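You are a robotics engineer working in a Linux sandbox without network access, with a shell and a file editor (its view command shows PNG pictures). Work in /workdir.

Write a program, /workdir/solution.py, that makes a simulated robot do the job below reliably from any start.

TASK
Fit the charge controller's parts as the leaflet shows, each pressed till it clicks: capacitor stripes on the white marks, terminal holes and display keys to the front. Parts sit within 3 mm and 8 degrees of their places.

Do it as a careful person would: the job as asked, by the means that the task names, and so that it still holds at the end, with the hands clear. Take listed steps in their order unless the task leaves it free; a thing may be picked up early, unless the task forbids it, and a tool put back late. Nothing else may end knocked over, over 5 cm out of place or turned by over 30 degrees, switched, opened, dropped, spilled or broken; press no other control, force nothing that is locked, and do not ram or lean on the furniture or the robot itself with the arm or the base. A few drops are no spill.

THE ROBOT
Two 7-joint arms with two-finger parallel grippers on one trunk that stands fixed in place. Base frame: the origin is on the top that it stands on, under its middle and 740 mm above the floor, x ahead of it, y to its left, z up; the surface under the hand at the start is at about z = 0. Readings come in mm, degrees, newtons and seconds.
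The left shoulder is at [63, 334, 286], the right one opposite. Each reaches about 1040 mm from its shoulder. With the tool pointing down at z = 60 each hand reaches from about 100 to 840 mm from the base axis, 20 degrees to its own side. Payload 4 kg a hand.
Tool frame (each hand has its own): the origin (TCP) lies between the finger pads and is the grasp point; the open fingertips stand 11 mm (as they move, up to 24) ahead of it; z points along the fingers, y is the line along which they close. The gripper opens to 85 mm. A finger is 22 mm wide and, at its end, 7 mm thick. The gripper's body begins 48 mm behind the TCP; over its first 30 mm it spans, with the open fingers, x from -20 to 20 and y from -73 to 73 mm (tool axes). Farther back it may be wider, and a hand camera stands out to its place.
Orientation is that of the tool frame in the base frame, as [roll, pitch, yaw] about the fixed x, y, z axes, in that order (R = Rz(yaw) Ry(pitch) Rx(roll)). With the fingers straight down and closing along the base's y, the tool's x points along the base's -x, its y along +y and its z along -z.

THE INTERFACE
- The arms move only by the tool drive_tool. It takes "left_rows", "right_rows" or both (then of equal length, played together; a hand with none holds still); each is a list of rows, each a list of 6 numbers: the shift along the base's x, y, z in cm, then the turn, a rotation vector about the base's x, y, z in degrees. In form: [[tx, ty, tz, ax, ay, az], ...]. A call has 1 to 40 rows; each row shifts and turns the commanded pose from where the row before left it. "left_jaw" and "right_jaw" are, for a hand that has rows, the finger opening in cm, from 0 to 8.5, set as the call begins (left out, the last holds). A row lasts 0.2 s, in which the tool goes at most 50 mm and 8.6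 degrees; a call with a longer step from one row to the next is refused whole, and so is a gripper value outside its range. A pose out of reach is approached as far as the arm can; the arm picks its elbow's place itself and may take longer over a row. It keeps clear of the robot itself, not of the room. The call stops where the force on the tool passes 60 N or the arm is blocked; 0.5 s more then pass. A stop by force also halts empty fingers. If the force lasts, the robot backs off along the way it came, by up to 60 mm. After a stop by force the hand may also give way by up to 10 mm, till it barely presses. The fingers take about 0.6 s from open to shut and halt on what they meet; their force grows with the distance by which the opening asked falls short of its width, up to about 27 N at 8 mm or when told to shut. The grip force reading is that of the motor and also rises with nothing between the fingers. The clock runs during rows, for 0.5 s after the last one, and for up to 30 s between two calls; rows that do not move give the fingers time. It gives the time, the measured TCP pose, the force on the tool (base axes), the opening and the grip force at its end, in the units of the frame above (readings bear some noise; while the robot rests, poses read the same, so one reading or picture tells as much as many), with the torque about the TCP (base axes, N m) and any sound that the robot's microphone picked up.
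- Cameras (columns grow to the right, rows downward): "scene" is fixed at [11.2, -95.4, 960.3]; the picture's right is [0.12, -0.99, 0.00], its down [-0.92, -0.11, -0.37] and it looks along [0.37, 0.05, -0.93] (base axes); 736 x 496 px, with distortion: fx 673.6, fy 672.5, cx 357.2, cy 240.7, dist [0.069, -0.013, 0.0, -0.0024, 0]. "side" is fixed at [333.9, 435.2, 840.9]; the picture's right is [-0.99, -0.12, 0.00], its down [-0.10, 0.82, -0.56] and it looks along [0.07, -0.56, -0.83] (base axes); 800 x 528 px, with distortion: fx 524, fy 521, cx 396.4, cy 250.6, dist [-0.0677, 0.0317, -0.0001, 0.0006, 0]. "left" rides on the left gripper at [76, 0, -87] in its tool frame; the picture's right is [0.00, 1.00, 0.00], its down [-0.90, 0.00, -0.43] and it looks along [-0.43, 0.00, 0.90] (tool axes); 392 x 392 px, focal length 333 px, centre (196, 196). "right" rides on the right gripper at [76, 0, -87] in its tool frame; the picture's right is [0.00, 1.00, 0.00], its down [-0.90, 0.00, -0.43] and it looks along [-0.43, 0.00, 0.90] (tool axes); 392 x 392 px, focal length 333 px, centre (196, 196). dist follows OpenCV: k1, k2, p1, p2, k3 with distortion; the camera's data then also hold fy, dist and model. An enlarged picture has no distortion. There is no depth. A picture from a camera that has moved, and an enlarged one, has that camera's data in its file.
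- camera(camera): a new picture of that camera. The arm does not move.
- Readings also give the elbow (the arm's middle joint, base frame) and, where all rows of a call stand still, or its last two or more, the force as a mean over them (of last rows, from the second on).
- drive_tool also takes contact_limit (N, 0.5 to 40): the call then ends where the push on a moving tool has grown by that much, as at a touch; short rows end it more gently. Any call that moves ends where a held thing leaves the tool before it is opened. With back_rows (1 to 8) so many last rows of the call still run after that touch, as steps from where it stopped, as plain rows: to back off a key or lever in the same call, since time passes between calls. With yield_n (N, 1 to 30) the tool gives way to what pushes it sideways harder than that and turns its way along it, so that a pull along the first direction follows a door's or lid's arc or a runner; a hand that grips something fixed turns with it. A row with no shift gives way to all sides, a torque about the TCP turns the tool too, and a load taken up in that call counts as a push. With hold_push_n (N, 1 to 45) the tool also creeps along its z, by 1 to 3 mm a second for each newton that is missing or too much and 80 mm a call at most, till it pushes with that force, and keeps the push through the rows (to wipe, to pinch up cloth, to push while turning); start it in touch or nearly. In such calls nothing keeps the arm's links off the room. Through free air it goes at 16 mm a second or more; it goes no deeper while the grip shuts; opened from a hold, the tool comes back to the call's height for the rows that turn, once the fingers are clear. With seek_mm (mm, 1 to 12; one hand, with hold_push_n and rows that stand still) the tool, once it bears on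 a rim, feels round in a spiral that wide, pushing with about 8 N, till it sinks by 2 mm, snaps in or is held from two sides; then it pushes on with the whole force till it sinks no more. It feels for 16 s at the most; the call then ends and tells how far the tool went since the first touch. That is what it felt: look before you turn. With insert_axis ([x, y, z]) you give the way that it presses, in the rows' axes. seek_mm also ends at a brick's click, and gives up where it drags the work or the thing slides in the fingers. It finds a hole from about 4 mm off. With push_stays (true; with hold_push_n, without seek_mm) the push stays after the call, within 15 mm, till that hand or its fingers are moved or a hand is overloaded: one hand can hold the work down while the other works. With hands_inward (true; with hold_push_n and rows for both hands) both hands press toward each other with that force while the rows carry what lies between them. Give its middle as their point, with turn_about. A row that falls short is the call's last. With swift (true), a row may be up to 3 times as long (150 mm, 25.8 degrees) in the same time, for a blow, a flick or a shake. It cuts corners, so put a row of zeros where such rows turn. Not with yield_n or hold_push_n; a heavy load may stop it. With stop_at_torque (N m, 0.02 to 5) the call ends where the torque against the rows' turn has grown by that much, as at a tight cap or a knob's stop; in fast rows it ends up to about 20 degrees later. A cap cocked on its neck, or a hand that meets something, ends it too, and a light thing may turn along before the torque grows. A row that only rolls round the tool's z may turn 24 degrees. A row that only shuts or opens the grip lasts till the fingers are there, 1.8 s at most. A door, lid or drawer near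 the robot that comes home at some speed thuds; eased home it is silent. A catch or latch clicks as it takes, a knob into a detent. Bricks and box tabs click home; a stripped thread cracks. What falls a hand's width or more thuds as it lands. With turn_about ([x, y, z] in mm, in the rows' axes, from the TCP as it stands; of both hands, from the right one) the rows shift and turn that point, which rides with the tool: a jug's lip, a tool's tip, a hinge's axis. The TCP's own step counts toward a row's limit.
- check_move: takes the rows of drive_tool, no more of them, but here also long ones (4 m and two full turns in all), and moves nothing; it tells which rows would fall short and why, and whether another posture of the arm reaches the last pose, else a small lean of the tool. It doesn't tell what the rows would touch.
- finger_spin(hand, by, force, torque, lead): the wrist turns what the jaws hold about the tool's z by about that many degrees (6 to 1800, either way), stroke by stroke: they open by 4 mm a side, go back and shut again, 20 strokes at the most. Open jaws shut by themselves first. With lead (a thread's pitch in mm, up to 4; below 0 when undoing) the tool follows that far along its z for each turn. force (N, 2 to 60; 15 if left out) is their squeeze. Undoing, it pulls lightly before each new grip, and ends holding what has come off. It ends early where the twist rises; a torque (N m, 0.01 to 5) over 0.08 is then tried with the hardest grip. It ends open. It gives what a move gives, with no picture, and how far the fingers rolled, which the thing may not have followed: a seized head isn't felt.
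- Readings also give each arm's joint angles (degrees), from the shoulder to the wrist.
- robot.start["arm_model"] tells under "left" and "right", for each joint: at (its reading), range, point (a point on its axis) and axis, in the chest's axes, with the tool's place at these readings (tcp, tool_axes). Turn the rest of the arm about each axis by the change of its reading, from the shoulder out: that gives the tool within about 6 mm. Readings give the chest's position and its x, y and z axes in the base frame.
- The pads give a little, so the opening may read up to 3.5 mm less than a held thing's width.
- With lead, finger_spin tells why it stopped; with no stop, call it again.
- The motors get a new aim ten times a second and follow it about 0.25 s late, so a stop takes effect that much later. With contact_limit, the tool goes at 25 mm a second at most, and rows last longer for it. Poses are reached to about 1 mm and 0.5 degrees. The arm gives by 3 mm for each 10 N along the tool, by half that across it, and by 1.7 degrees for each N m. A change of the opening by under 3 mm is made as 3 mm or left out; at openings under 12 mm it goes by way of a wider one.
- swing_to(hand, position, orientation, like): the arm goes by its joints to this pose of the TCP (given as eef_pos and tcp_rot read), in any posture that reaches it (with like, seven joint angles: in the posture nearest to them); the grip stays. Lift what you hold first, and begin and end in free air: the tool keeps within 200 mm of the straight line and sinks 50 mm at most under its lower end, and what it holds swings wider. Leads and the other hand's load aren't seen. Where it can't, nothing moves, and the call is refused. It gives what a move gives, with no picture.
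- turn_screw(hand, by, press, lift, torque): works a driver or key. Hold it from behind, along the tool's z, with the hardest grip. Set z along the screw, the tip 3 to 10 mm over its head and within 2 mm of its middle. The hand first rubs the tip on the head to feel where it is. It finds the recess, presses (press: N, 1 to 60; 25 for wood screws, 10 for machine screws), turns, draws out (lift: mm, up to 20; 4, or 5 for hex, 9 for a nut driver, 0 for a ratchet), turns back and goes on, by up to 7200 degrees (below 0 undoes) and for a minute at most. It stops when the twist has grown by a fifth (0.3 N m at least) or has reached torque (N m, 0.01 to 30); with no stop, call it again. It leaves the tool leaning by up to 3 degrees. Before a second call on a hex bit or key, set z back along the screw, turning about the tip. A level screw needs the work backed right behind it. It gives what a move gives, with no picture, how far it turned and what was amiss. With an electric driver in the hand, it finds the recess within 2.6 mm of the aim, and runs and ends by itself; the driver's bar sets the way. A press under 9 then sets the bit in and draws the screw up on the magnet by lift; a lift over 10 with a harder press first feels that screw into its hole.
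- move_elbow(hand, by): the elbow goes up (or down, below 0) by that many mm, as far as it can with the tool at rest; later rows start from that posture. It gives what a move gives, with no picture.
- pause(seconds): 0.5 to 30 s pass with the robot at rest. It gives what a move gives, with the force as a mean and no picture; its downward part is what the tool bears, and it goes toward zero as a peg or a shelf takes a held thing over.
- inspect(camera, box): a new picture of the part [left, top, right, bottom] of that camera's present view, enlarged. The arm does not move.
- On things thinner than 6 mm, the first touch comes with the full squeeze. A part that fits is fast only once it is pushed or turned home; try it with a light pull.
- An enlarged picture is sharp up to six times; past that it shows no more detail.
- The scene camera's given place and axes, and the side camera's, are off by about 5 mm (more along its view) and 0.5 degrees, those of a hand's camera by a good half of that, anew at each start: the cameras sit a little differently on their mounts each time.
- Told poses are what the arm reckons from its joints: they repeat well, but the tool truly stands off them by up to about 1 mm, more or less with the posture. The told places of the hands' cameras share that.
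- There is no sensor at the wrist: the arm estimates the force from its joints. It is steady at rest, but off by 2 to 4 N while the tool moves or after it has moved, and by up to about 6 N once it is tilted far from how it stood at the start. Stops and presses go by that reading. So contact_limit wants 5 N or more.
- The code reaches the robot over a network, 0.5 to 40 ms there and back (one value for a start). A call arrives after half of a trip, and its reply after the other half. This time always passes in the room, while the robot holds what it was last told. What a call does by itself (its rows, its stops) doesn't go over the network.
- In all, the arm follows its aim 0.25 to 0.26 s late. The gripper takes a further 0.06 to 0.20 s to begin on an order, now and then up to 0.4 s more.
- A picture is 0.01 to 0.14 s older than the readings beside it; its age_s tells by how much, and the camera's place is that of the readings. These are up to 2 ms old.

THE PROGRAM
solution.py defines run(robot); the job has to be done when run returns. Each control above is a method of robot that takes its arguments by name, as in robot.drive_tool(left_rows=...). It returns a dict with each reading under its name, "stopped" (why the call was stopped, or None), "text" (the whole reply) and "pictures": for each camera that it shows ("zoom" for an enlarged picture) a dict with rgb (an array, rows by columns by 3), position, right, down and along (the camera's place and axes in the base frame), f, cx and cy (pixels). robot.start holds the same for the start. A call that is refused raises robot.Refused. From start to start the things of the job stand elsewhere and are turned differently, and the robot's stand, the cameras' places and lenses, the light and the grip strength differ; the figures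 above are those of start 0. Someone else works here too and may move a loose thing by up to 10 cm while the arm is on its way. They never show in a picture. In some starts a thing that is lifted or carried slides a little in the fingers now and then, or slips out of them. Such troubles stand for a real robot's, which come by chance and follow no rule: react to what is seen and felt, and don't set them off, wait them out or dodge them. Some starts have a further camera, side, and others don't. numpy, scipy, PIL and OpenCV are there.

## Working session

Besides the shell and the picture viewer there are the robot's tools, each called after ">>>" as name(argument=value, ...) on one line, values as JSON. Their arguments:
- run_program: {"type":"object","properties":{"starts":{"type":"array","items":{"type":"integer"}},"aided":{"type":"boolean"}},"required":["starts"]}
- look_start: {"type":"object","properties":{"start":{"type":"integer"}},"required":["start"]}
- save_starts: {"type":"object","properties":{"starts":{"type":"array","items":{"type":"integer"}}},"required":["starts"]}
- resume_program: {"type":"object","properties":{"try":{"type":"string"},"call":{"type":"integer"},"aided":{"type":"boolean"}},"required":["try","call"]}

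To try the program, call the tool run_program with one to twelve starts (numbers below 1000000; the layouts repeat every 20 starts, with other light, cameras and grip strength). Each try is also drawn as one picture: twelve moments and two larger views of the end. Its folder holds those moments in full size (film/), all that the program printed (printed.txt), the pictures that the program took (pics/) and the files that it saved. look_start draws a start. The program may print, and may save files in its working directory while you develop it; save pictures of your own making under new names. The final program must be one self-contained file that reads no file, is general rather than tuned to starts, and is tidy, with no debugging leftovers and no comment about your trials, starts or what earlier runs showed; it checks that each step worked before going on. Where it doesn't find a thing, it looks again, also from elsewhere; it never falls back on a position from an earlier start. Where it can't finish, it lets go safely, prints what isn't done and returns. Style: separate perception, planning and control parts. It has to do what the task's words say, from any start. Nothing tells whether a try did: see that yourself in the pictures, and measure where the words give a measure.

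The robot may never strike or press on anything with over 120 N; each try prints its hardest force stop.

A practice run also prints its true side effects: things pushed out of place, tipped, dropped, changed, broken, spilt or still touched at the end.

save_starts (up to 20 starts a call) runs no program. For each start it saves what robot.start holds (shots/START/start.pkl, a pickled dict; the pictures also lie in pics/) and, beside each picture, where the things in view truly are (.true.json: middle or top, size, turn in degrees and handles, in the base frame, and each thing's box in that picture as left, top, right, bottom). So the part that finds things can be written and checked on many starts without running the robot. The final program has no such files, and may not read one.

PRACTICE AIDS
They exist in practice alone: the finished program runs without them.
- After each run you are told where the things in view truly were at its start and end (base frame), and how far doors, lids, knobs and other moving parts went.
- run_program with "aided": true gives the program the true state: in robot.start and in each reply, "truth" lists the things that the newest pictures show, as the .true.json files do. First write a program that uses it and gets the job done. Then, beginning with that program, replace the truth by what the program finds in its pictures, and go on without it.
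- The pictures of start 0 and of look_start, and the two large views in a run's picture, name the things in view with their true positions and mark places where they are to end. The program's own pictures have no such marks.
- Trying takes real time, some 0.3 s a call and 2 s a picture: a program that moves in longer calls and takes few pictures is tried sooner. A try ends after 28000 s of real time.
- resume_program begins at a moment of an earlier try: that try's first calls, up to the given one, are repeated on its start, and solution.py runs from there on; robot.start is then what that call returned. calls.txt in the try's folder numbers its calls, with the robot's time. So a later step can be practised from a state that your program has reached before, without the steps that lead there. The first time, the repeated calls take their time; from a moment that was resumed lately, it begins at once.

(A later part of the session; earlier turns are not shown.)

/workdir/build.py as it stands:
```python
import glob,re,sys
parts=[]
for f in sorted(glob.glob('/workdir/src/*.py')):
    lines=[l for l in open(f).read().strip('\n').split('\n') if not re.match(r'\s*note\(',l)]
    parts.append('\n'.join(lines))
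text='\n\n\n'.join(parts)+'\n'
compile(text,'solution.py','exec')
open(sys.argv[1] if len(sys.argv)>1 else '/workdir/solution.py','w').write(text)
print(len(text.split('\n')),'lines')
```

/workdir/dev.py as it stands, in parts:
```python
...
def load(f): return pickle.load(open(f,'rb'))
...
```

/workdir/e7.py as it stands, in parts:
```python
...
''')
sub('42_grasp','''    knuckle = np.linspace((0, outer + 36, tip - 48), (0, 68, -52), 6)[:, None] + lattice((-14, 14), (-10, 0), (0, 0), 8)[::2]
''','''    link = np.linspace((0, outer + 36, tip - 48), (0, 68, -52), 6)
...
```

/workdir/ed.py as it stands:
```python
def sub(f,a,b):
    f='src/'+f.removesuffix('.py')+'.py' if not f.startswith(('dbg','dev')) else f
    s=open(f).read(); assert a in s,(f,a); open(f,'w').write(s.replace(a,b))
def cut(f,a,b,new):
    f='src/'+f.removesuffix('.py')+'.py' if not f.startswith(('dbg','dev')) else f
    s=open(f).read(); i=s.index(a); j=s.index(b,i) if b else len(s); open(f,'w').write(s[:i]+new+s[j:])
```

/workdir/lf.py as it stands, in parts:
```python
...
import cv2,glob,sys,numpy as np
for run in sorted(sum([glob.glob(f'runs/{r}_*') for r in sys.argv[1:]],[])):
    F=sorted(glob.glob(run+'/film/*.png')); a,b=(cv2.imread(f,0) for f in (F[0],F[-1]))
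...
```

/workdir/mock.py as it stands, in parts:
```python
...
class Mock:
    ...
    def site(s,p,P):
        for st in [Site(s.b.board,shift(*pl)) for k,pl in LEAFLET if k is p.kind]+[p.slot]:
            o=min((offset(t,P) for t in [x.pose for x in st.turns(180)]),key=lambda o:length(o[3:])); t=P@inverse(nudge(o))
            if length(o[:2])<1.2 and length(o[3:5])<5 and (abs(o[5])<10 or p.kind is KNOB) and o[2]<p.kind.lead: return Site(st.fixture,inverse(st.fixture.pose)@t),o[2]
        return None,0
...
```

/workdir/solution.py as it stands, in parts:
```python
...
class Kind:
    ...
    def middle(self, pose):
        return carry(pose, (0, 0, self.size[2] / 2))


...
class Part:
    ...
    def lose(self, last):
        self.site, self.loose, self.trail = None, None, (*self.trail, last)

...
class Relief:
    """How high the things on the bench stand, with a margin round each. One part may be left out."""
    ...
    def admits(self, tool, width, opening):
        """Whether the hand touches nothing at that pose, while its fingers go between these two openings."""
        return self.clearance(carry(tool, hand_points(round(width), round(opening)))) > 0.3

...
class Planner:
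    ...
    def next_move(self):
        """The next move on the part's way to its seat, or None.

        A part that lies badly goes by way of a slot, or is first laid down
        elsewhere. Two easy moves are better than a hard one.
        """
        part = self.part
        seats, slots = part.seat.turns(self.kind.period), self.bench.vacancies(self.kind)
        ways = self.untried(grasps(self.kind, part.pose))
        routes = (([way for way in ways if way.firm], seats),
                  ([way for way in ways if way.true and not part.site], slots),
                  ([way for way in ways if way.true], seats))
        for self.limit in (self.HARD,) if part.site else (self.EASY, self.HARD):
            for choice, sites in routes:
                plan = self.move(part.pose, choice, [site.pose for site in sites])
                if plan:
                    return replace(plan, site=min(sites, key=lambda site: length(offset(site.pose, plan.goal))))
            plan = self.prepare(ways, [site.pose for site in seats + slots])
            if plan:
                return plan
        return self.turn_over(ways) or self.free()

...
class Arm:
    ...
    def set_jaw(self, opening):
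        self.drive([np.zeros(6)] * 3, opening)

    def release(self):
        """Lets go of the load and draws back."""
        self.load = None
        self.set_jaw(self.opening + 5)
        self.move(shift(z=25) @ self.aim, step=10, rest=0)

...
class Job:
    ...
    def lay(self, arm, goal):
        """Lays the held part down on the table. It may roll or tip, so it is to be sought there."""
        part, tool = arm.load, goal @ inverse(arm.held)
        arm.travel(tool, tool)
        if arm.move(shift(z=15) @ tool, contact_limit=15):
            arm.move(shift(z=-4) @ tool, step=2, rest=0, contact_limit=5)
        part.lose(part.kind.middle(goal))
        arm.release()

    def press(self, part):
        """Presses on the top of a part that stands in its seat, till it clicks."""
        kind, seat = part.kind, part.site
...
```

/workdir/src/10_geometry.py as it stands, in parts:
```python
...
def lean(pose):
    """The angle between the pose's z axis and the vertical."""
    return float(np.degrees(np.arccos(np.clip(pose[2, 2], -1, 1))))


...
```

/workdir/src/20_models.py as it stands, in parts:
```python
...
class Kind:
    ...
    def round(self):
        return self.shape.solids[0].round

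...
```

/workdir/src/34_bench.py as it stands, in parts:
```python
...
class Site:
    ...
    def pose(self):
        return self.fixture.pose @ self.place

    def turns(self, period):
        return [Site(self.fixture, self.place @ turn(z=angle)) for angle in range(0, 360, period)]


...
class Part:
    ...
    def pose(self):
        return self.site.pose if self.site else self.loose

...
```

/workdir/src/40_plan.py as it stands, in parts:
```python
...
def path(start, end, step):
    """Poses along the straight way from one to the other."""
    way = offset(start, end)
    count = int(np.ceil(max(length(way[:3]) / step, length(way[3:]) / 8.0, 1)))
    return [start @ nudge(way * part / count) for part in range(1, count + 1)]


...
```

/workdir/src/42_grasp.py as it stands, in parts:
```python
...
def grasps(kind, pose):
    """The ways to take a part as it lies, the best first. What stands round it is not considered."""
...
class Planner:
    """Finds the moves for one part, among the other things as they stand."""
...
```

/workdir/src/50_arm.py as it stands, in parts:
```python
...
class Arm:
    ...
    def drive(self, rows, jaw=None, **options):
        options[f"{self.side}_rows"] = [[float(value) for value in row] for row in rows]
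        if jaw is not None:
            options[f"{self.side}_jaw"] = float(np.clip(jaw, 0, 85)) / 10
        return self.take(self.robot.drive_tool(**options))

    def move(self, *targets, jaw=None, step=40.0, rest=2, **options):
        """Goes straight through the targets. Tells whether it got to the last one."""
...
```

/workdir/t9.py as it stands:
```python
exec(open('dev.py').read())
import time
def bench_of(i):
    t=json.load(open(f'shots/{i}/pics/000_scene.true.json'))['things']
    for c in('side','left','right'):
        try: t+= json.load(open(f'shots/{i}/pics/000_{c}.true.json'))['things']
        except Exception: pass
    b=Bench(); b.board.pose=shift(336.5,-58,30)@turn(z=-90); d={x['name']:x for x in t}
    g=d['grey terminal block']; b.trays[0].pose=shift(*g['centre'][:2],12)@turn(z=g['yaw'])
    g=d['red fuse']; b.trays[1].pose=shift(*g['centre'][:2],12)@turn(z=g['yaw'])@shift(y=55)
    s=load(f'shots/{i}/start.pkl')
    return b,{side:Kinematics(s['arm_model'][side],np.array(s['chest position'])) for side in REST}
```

View /workdir/runs/026_start203/film.png

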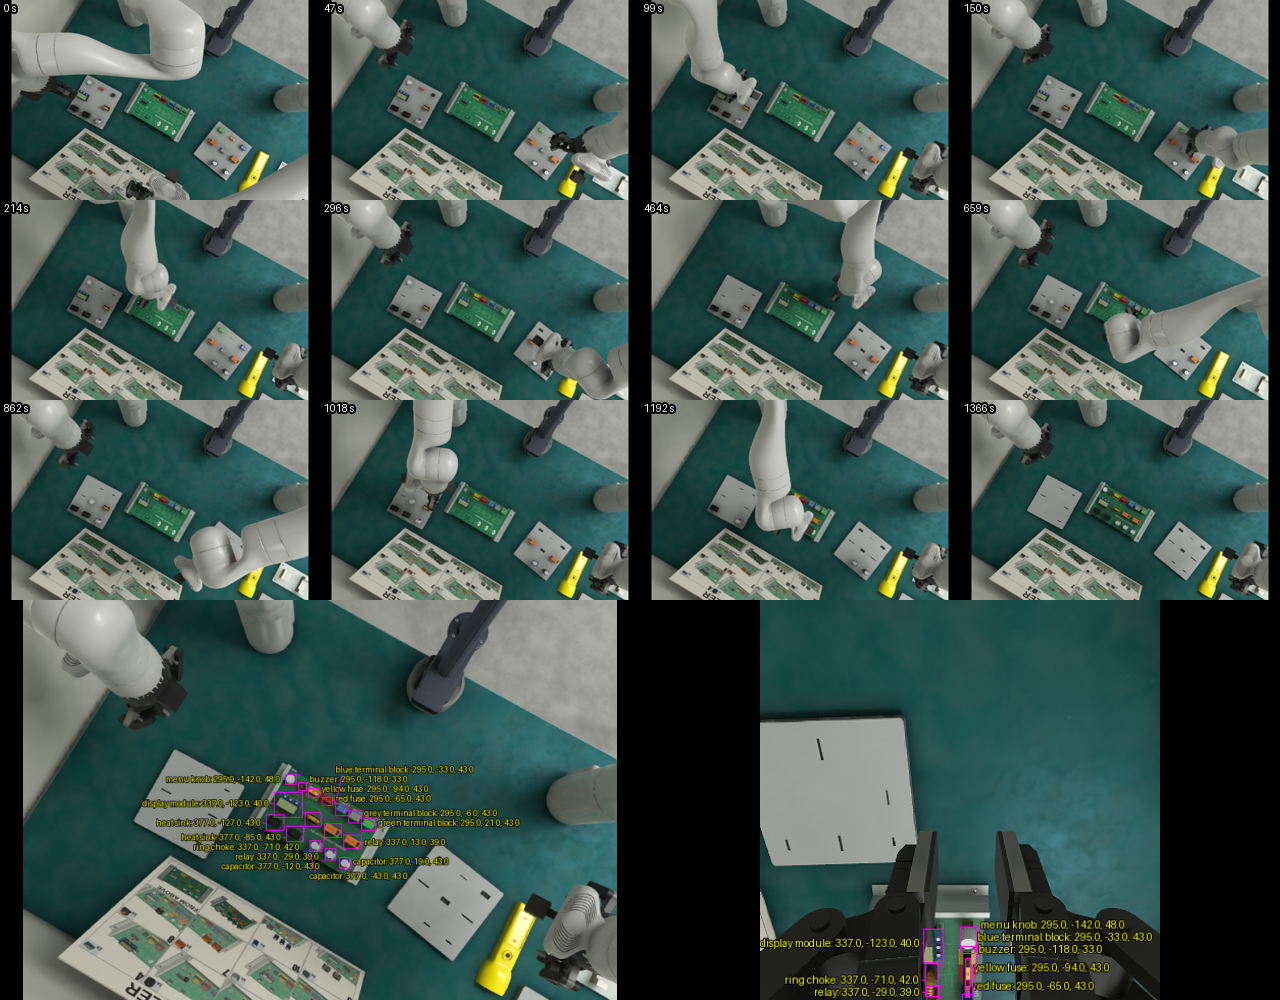

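```bash
cd /workdir; cat > sheet.py <<'EOF'
import cv2,glob,sys,numpy as np,os
rows=[];knobs=[]
for run in sorted(sum([glob.glob(f'runs/{r}_*') for r in sys.argv[1:]],[])):
    P=sorted(glob.glob(run+'/pics/*.png'),key=lambda f:int(os.path.basename(f).split('_')[0]))
    im=cv2.imread(P[-17]); h,w=im.shape[:2]
    im=cv2.resize(im[int(h*.22):int(h*.75),int(w*.1):int(w*.9)],(480,318),interpolation=cv2.INTER_CUBIC)
    cv2.putText(im,run[-3:],(4,22),0,.8,(0,255,255),2); rows.append(im)
    k=cv2.imread(P[-16+7]); k=cv2.resize(k[98:294,98:294],(288,288),interpolation=cv2.INTER_CUBIC); cv2.putText(k,run[-3:],(4,22),0,.8,(0,255,255),2); knobs.append(k)
def grid(L,n):
    L=L+[0*L[0]]*(-len(L)%n); return np.vstack([np.hstack(L[i:i+n]) for i in range(0,len(L),n)])
cv2.imwrite('pics/ends.png',grid(rows,3)); cv2.imwrite('pics/knobs.png',grid(knobs,5))
EOF
python sheet.py 026
```

```text
(no output)
```

View /workdir/pics/knobs.png

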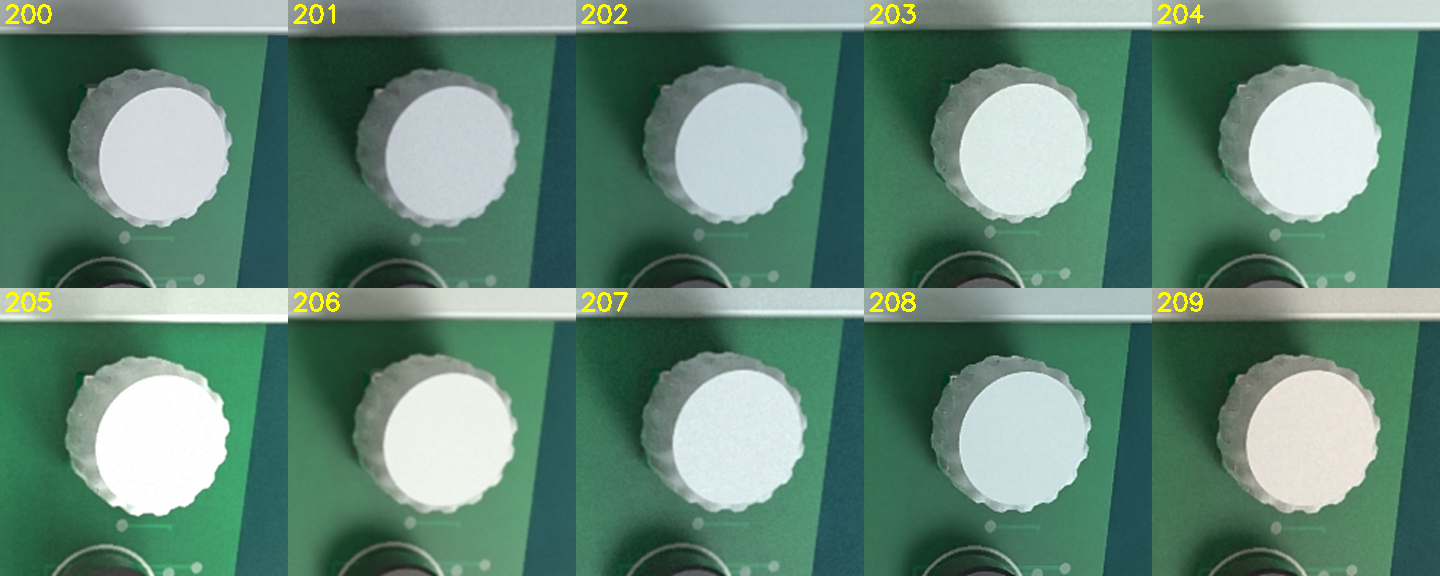

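View /workdir/pics/ends.png

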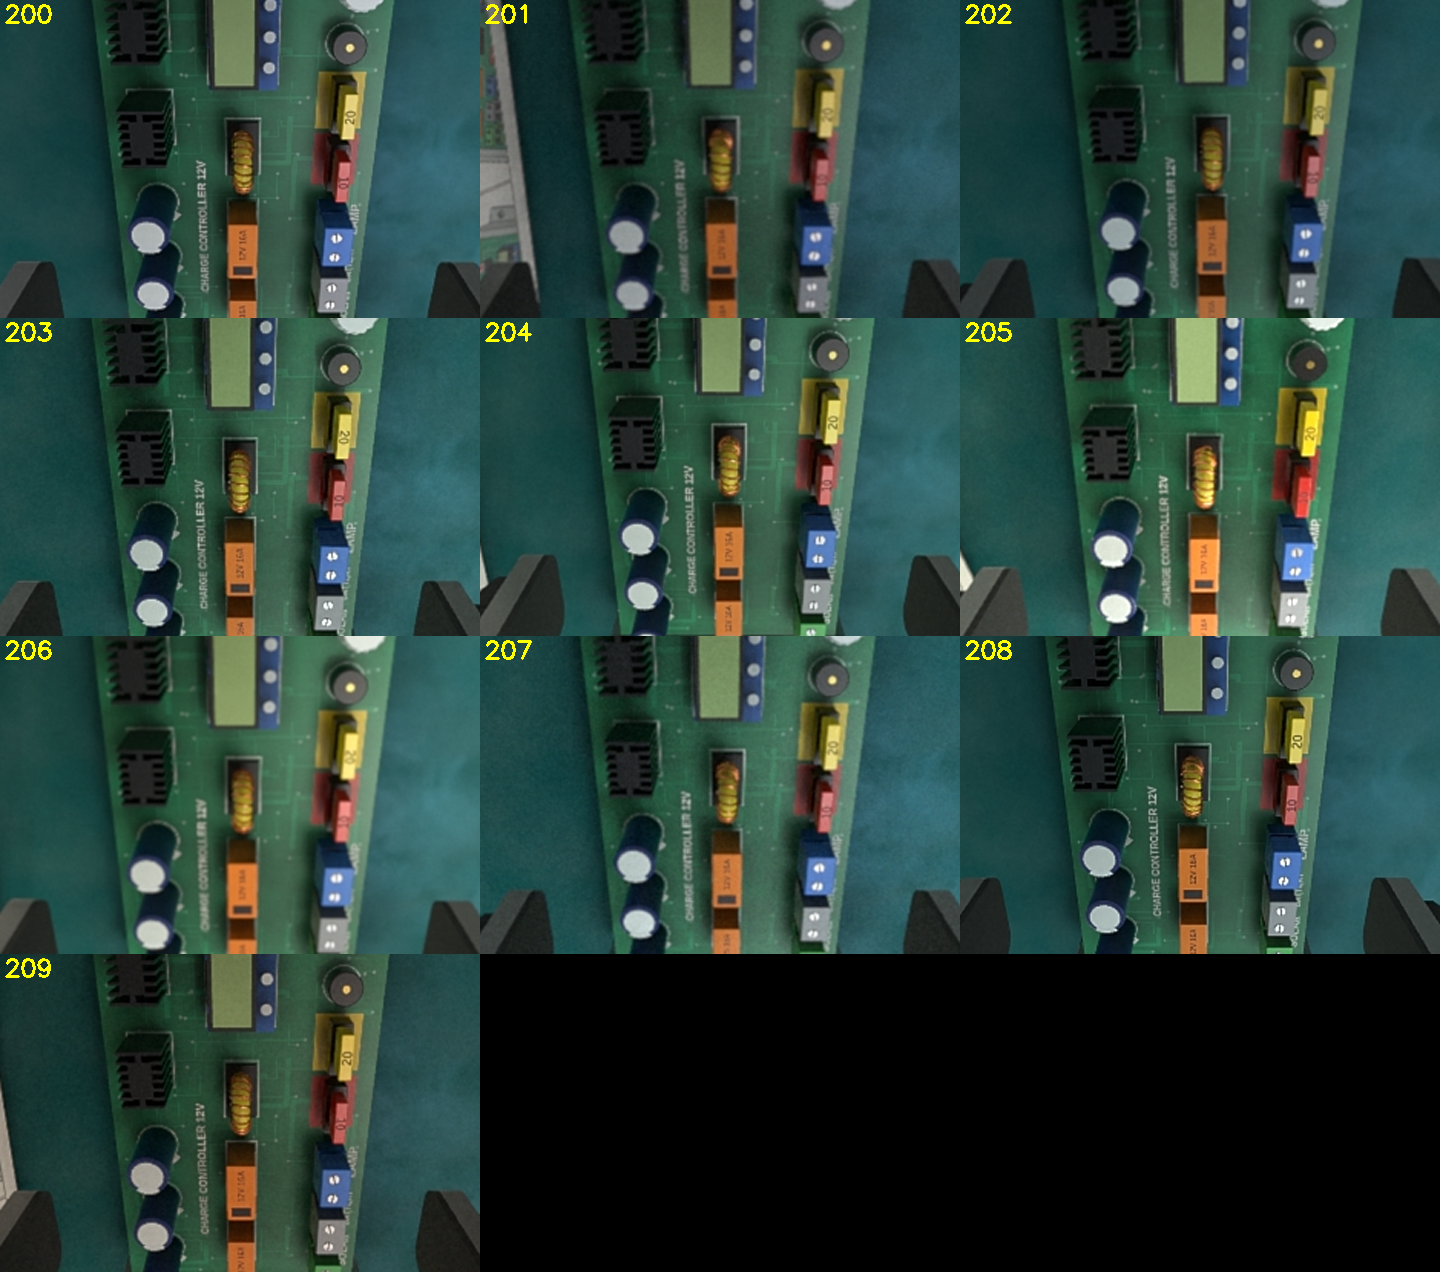

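```bash
cd /workdir; export OMP_NUM_THREADS=1 OPENBLAS_NUM_THREADS=1; cat > o1.py <<'EOF'
exec(open('t9.py').read())
import collections
R=collections.defaultdict(list)
for i in range(20):
    b,K=bench_of(i); b.ground.bare[:]=True
    for p in b.parts:
        if p.kind.period==180:
            pl=Planner(b,p,K); ways=[w for w in grasps(p.kind,p.pose) if w.firm]; seats=[s.pose for s in p.seat.turns(180)]
            a=pl.move(p.pose,ways,seats); c=pl.move(p.pose,ways,seats[:1])
            R[p.kind.name].append((a.cost,c.cost if c else 99,180-lean(p.pose@c.grasp.tool) if c else 99,180-lean(p.pose@a.grasp.tool),a.side!=c.side))
        p.site=p.seat
for k,v in R.items():
    v=np.array(v); print(k,'free',np.round(np.percentile(v[:,0],[50,100]),1),'extra',np.round(np.percentile(v[:,1]-v[:,0],[50,90,100]),1),'lean',v[:,2].max().round(),v[:,3].max().round(),'side',v[:,4].sum())
EOF
time python o1.py; head -5 runs/026_start200/calls.txt; grep -n "left_jaw\|right_jaw" runs/026_start200/calls.txt | tail -30 | cut -c1-150
```

```text
red fuse free [ 3.9 15.2] extra [0.  0.3 0.8] lean 30.0 30.0 side 0.0
yellow fuse free [2.2 4.6] extra [0. 0. 0.] lean 15.0 15.0 side 0.0
buzzer free [ 6.7 34.3] extra [0. 0. 0.] lean 25.0 25.0 side 0.0
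menu knob free [ 6.4 10.1] extra [0.  0.4 0.5] lean 20.0 20.0 side 0.0
ring choke free [ 2.7 12.2] extra [0.  0.  0.9] lean 30.0 30.0 side 0.0
heat sink free [3.3 3.7] extra [0.1 0.6 0.8] lean 5.0 5.0 side 0.0
1 5.3 s swing_to
2 13.8 s swing_to
3 13.8 s camera
4 20.2 s swing_to
5 20.2 s inspect
real	3m8.055s
user	3m3.782s
sys	0m0.386s
```

```bash
cd /workdir; ls runs/026_start200/pics | grep png | tr '\n' ' ' | cut -c1-3000; echo; sed -n 255,345p runs/026_start200/calls.txt | tr '\n' ';' | sed 's/drive_tool/d/g; s/swing_to/SW/g; s/ s / /g'
```

```text
000_left.png 000_right.png 000_scene.png 000_side.png 005_left.png 008_zoom.png 010_zoom.png 013_zoom.png 015_zoom.png 018_zoom.png 023_left.png 028_zoom.png 030_zoom.png 033_zoom.png 036_zoom.png 038_zoom.png 041_right.png 045_zoom.png 049_zoom.png 056_right.png 057_zoom.png 073_zoom.png 076_zoom.png 083_left.png 084_zoom.png 100_zoom.png 103_zoom.png 111_right.png 112_zoom.png 122_zoom.png 125_zoom.png 132_right.png 133_zoom.png 147_zoom.png 150_zoom.png 157_left.png 158_zoom.png 170_zoom.png 173_zoom.png 179_left.png 180_zoom.png 191_zoom.png 195_zoom.png 201_left.png 202_zoom.png 215_zoom.png 218_zoom.png 225_right.png 226_zoom.png 237_zoom.png 240_zoom.png 246_left.png 247_zoom.png 258_zoom.png 261_zoom.png 268_left.png 269_zoom.png 283_zoom.png 286_zoom.png 293_right.png 294_zoom.png 304_zoom.png 307_zoom.png 314_left.png 316_left.png 320_right.png 323_zoom.png 326_zoom.png 328_zoom.png 330_zoom.png 333_right.png 335_zoom.png 338_zoom.png 340_zoom.png 342_zoom.png 345_zoom.png 349_zoom.png 355_right.png 356_zoom.png 366_zoom.png 369_zoom.png 376_right.png 377_zoom.png 387_zoom.png 391_zoom.png 397_left.png 398_zoom.png 407_zoom.png 411_zoom.png 417_left.png 418_zoom.png 431_zoom.png 434_zoom.png 440_right.png 441_zoom.png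 454_left.png 455_left.png 456_zoom.png 458_zoom.png 459_zoom.png 460_zoom.png 461_zoom.png 462_zoom.png 463_zoom.png 464_zoom.png 465_zoom.png 466_zoom.png 467_zoom.png 468_zoom.png 469_zoom.png 470_zoom.png 471_zoom.png 472_zoom.png 

255 469.1 camera;256 469.3 inspect;257 470.7 d;258 472.3 d;259 473.6 d;260 475.0 d;261 476.9 d;262 478.1 d;263 479.8 d;264 482.5 SW;265 483.8 d;266 483.8 inspect;267 486.6 d;268 488.9 d;269 489.0 inspect;270 491.3 d;271 500.5 SW;272 504.5 SW;273 507.1 SW;274 508.8 d;275 508.9 camera;276 513.5 SW;277 513.5 camera;278 517.0 SW;279 521.2 SW;280 522.9 d;281 523.0 camera;282 527.8 SW;283 527.8 inspect;284 530.1 SW;285 532.6 SW;286 532.7 inspect;287 538.5 SW;288 538.5 inspect;289 543.1 SW;290 543.1 inspect;291 561.5 SW;292 561.5 camera;293 565.8 SW;294 565.8 inspect;295 568.5 SW;296 571.4 SW;297 571.4 inspect;298 575.2 SW;299 575.3 inspect;300 579.7 SW;301 579.7 inspect;302 585.9 SW;303 587.6 d;304 587.7 inspect;305 590.5 d;306 592.8 d;307 592.8 inspect;308 594.3 d;309 595.8 d;310 597.0 d;311 599.3 SW;312 600.5 d;313 600.5 camera;314 600.6 inspect;315 602.0 d;316 604.7 d;317 606.0 d;318 607.4 d;319 609.1 d;320 610.2 d;321 612.1 d;322 614.8 SW;323 616.1 d;324 616.1 inspect;325 618.9 d;326 621.4 d;327 621.5 inspect;328 623.2 d;329 624.7 d;330 625.8 d;331 628.2 SW;332 629.4 d;333 629.4 camera;334 629.5 inspect;335 630.9 d;336 633.8 d;337 635.1 d;338 636.8 d;339 638.0 d;340 643.2 d;341 651.0 SW;342 653.1 SW;343 654.8 d;344 654.9 inspect;345 657.6 d;
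```

```bash
cd /workdir; cat > show.py <<'EOF'
import cv2,glob,sys,numpy as np
run=sys.argv[1]; L=[]
for n in sys.argv[2:]:
    f=glob.glob(f'runs/{run}/pics/{int(n):03d}_*.png')[0]; im=cv2.resize(cv2.imread(f),(392,392)); cv2.putText(im,n,(4,22),0,.8,(0,255,255),2); L.append(im)
n=4; L+=[0*L[0]]*(-len(L)%n); cv2.imwrite('pics/a.png',np.vstack([np.hstack(L[i:i+n]) for i in range(0,len(L),n)]))
EOF
python show.py 026_start200 304 307 316 320 323 335 345 349
```

```text
(no output)
```

View /workdir/pics/a.png

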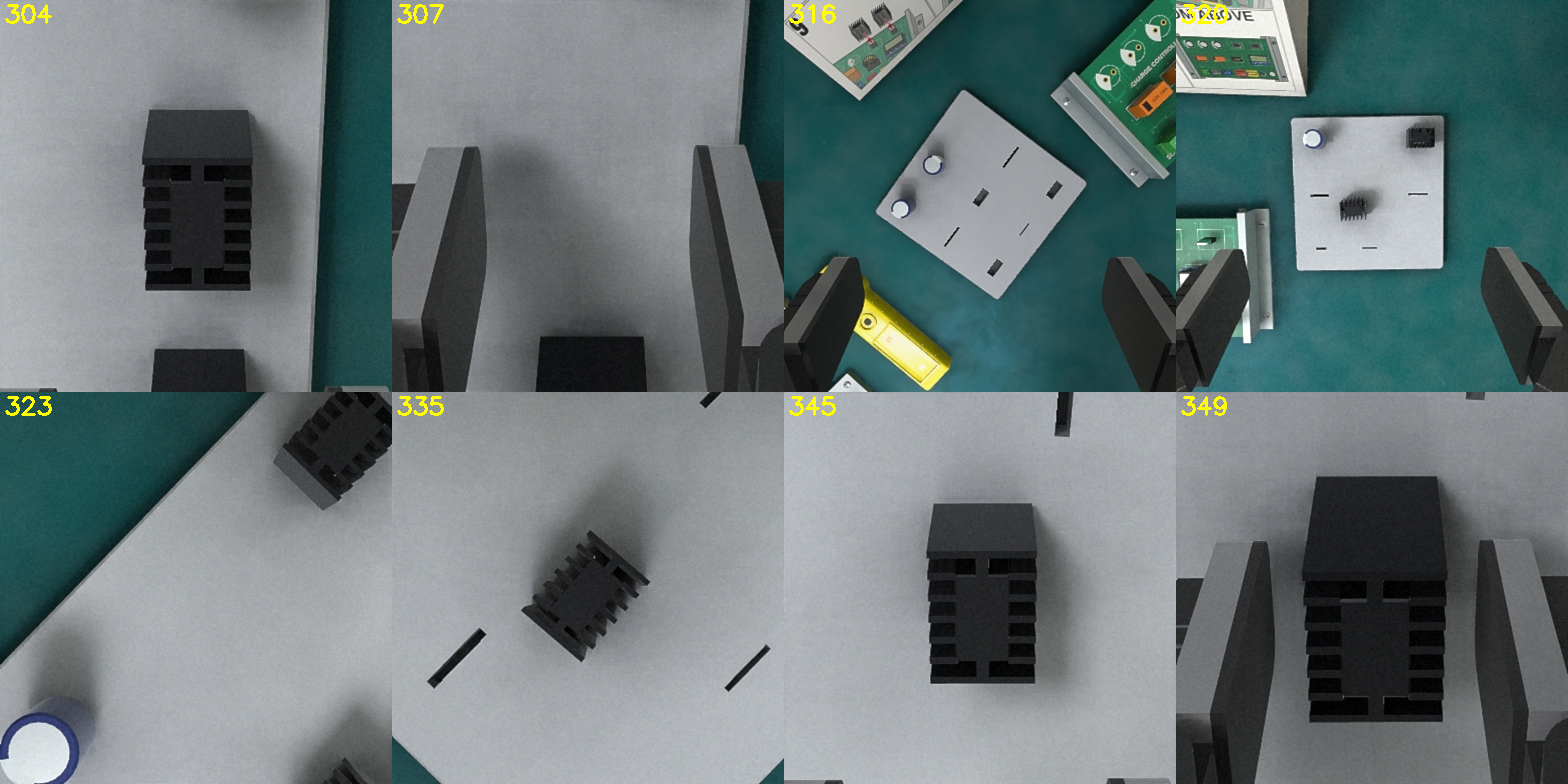

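```bash
cd /workdir; ls runs/026_start203/pics | grep png | awk -F_ '$1>205 && $1<500' | sed 's/.png//' | tr '\n' ' '
```

```text
218_zoom 221_zoom 231_left 233_left 238_right 240_right 244_zoom 246_zoom 248_zoom 250_zoom 253_zoom 257_zoom 263_right 264_zoom 276_right 280_left 283_left 285_left 287_zoom 289_zoom 291_zoom 293_zoom 296_zoom 299_zoom 301_zoom 303_zoom 306_zoom 309_zoom 311_zoom 313_zoom 315_left 318_zoom 321_zoom 323_zoom 325_zoom 327_left 329_zoom 333_zoom 335_zoom 337_zoom 339_left 341_zoom 343_zoom 346_zoom 348_zoom 350_left 352_zoom 355_left 357_left 359_zoom 362_zoom 364_zoom 366_zoom 369_zoom 372_zoom 374_zoom 376_zoom 378_left 382_zoom 385_zoom 387_zoom 389_zoom 391_left 393_left 396_left 401_zoom 403_zoom 405_zoom 407_zoom 412_left 414_zoom 417_zoom 419_zoom 421_zoom 424_right 427_zoom 429_zoom 431_zoom 433_zoom 436_zoom 439_left 441_left 444_zoom 446_zoom 448_zoom 450_zoom 453_right 455_zoom 458_zoom 460_zoom 462_zoom 466_zoom 469_zoom 471_zoom 473_zoom 476_zoom 479_zoom 485_right 486_zoom 497_zoom 
```

```bash
cd /workdir; python show.py 026_start203 240 244 246 253 257 264 285 287 289 315 453 455 458 466 476 486
```

```text
(no output)
```

View /workdir/pics/a.png

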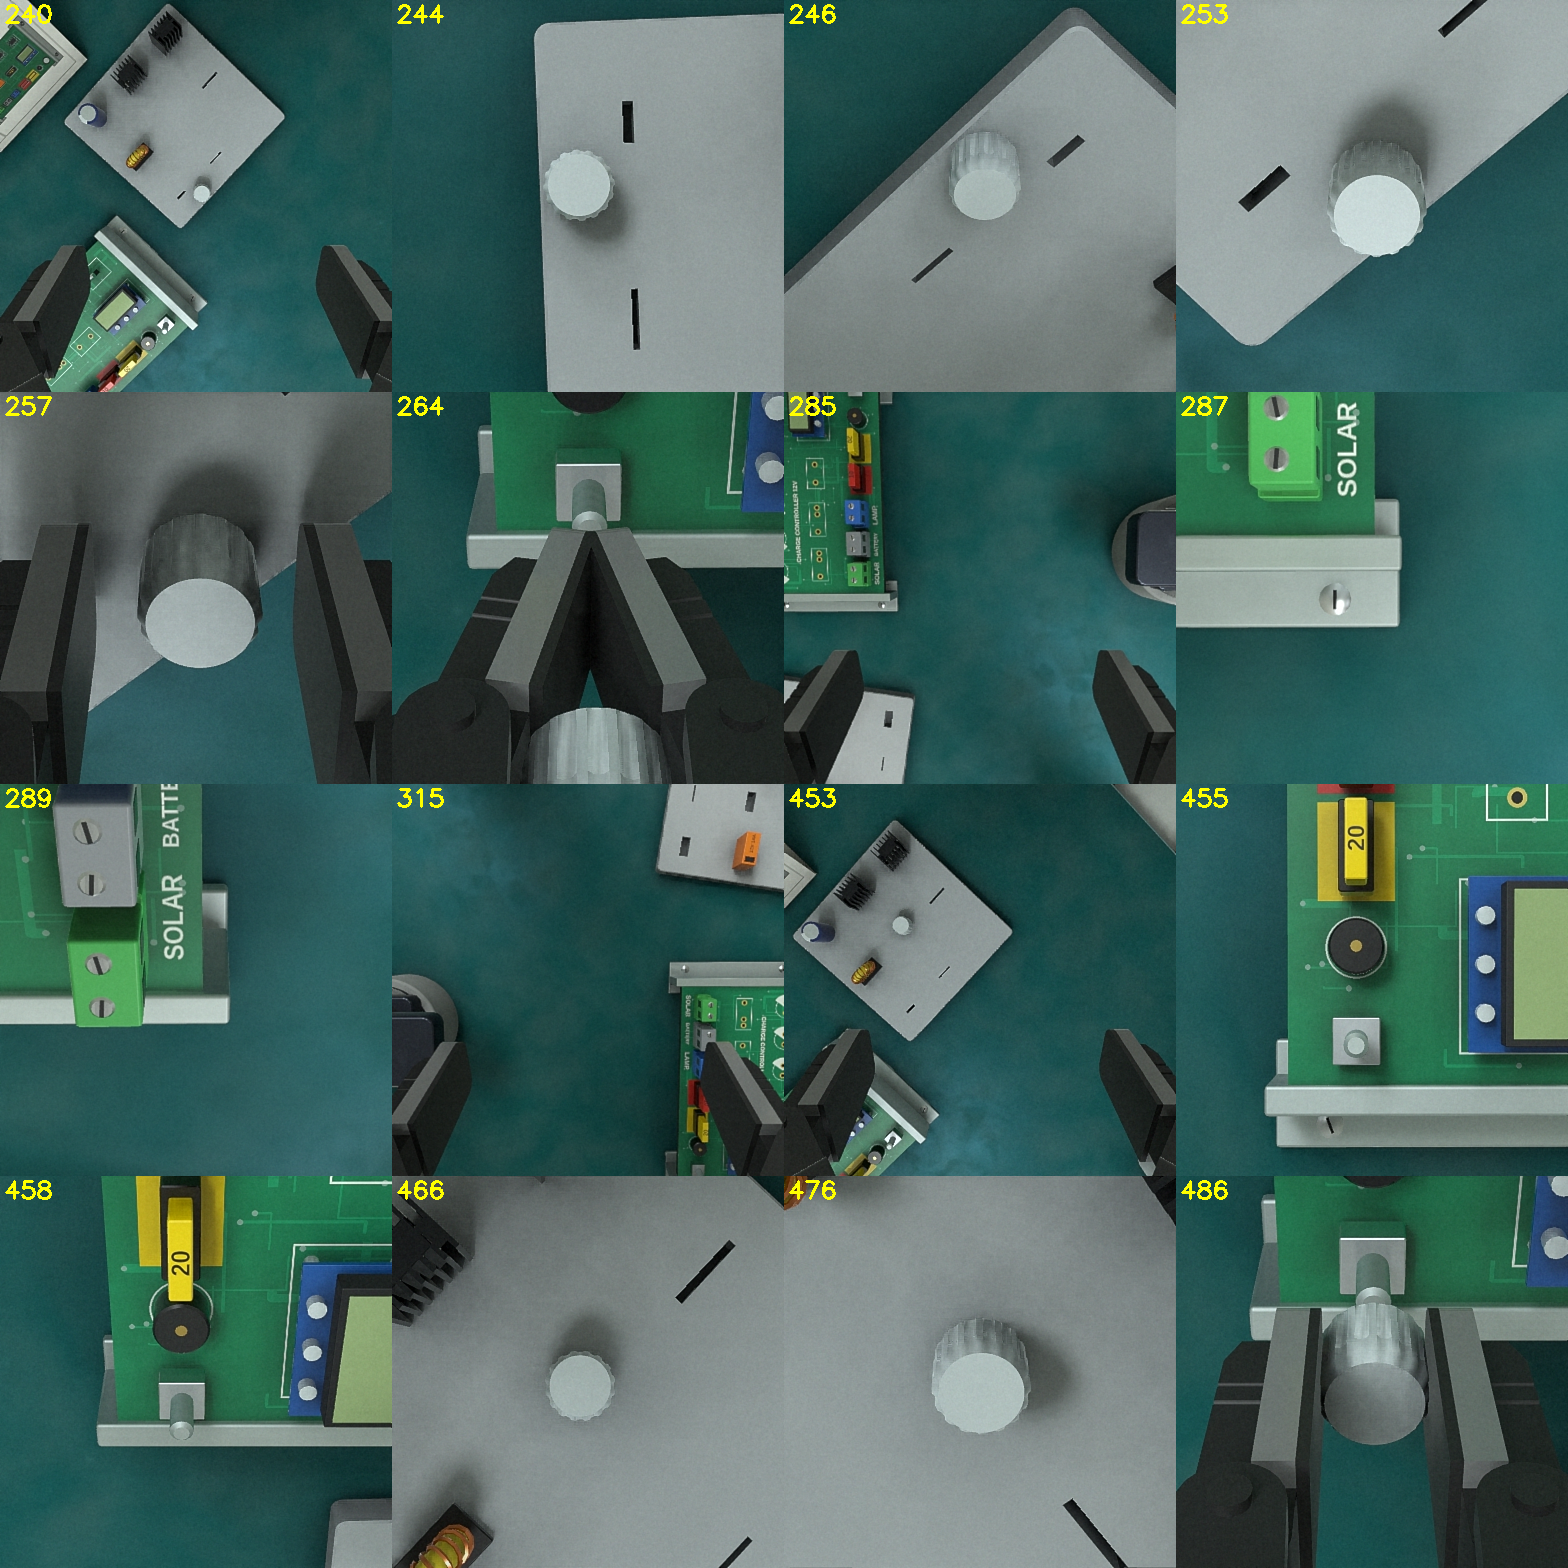

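```bash
cd /workdir; python show.py 026_start203 263 276 280 424; sed -n 222,252p runs/026_start203/calls.txt | tr '\n' ';'; python - <<'EOF'
import json,glob
for n in (257,263,264,276):
    f=glob.glob(f'/workdir/runs/026_start203/pics/{n}_*.json')[0]; d=json.load(open(f)); print(n,{k:d[k] for k in ('position','along') if k in d})
EOF
```

```text
222 444.9 s drive_tool;223 446.1 s drive_tool;224 452.0 s swing_to;225 453.1 s drive_tool;226 453.2 s camera;227 453.2 s inspect;228 454.5 s drive_tool;229 457.6 s swing_to;230 461.8 s drive_tool;231 464.3 s drive_tool;232 465.8 s drive_tool;233 466.9 s drive_tool;234 468.6 s drive_tool;235 470.6 s swing_to;236 472.9 s swing_to;237 474.6 s drive_tool;238 474.6 s camera;239 479.4 s swing_to;240 483.4 s swing_to;241 486.0 s swing_to;242 486.1 s camera;243 490.9 s swing_to;244 490.9 s camera;245 493.8 s swing_to;246 493.9 s camera;247 498.2 s swing_to;248 498.3 s inspect;249 502.0 s swing_to;250 502.0 s inspect;251 505.8 s swing_to;252 505.8 s inspect;257 {'position': [417.0, -304.5, 125.4], 'along': [-0.3287, 0.2816, -0.9014]}
263 {'position': [294.6, -67.6, 173.0], 'along': [-0.0017, -0.4259, -0.9047]}
264 {'position': [294.6, -67.5, 173.1], 'along': [-0.0017, -0.4259, -0.9048]}
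276 {'position': [460.4, -287.4, 349.4], 'along': [-0.0938, -0.0006, -0.9956]}
```

View /workdir/pics/a.png

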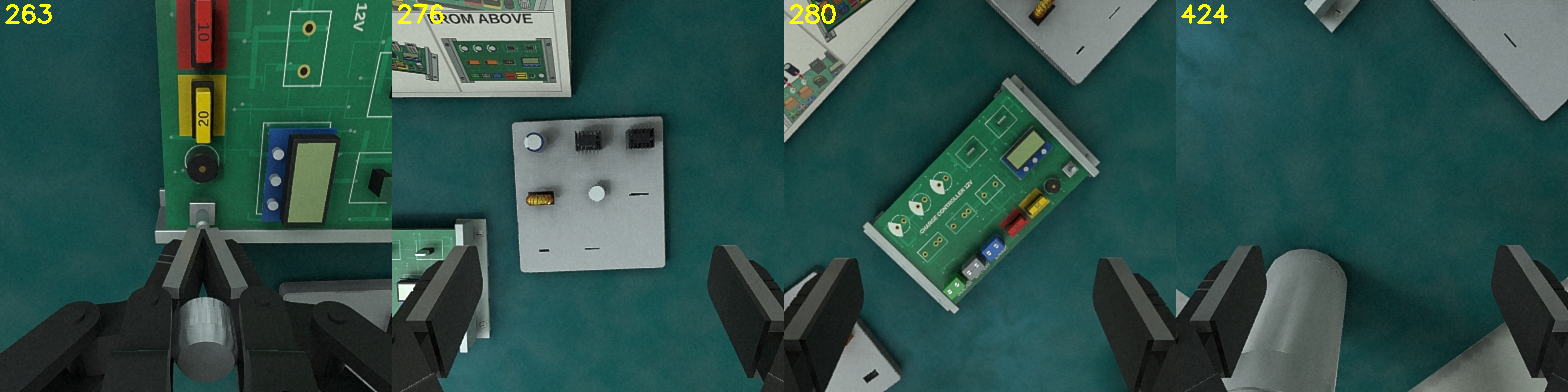

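```bash
cd /workdir; export OMP_NUM_THREADS=1 OPENBLAS_NUM_THREADS=1; cp solution.py keep_026.py; cat > e8.py <<'EOF'
from ed import *
sub('60_job','''        part.lose(part.kind.middle(goal))
        arm.release()
''','''        part.lose(part.kind.middle(goal))
        arm.release()
        if Relief(self.bench).admits(arm.pose, arm.opening, 85):
            arm.set_jaw(85)
''')
sub('60_job','''"""Lays the held part down on the table. It may roll or tip, so it is to be sought there."""''',
'''"""Lays the held part down on the table, and opens wide in case it has lodged between the knuckles.

        It may roll or tip, so it is to be sought there.
        """''')
sub('42_grasp','''        routes = (([way for way in ways if way.firm], seats),
                  ([way for way in ways if way.true and not part.site], slots),
                  ([way for way in ways if way.true], seats))
''','''        firm, true = [way for way in ways if way.firm], [way for way in ways if way.true]
        routes = (firm, seats[:1]), (firm, seats[1:]), (true, [] if part.site else slots), (true, seats)
''')
sub('42_grasp','''                plan = self.move(part.pose, choice, [site.pose for site in sites])
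''','''                plan = sites and self.move(part.pose, choice, [site.pose for site in sites])
''')
sub('42_grasp','''        A part that lies badly goes by way of a slot, or is first laid down
        elsewhere. Two easy moves are better than a hard one.
''','''        A part that fits both ways round goes in as the leaflet shows it, if
        it can. One that lies badly goes by way of a slot, or is first laid
        down elsewhere. Two easy moves are better than a hard one.
''')
EOF
python e8.py; cat src/*.py dbg.py > solution.py; time python mock.py 7; python build.py; python unused.py solution.py; awk 'length>120' solution.py; diff keep_026.py solution.py
```

```text
All parts are fitted.
clicked 16 rim 0 calls 390 refused 0
[]
2293 lines
1734,1735c1734,1736
<         A part that lies badly goes by way of a slot, or is first laid down
<         elsewhere. Two easy moves are better than a hard one.
---
>         A part that fits both ways round goes in as the leaflet shows it, if
>         it can. One that lies badly goes by way of a slot, or is first laid
>         down elsewhere. Two easy moves are better than a hard one.
1740,1742c1741,1742
<         routes = (([way for way in ways if way.firm], seats),
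<                   ([way for way in ways if way.true and not part.site], slots),
<                   ([way for way in ways if way.true], seats))
---
>         firm, true = [way for way in ways if way.firm], [way for way in ways if way.true]
>         routes = (firm, seats[:1]), (firm, seats[1:]), (true, [] if part.site else slots), (true, seats)
1745c1745
<                 plan = self.move(part.pose, choice, [site.pose for site in sites])
---
>                 plan = sites and self.move(part.pose, choice, [site.pose for site in sites])
2192c2192,2195
<         """Lays the held part down on the table. It may roll or tip, so it is to be sought there."""
---
>         """Lays the held part down on the table, and opens wide in case it has lodged between the knuckles.
> 
>         It may roll or tip, so it is to be sought there.
>         """
2198a2202,2203
>         if Relief(self.bench).admits(arm.pose, arm.opening, 85):
>             arm.set_jaw(85)
real	1m25.154s
user	1m21.338s
sys	0m2.312s
```

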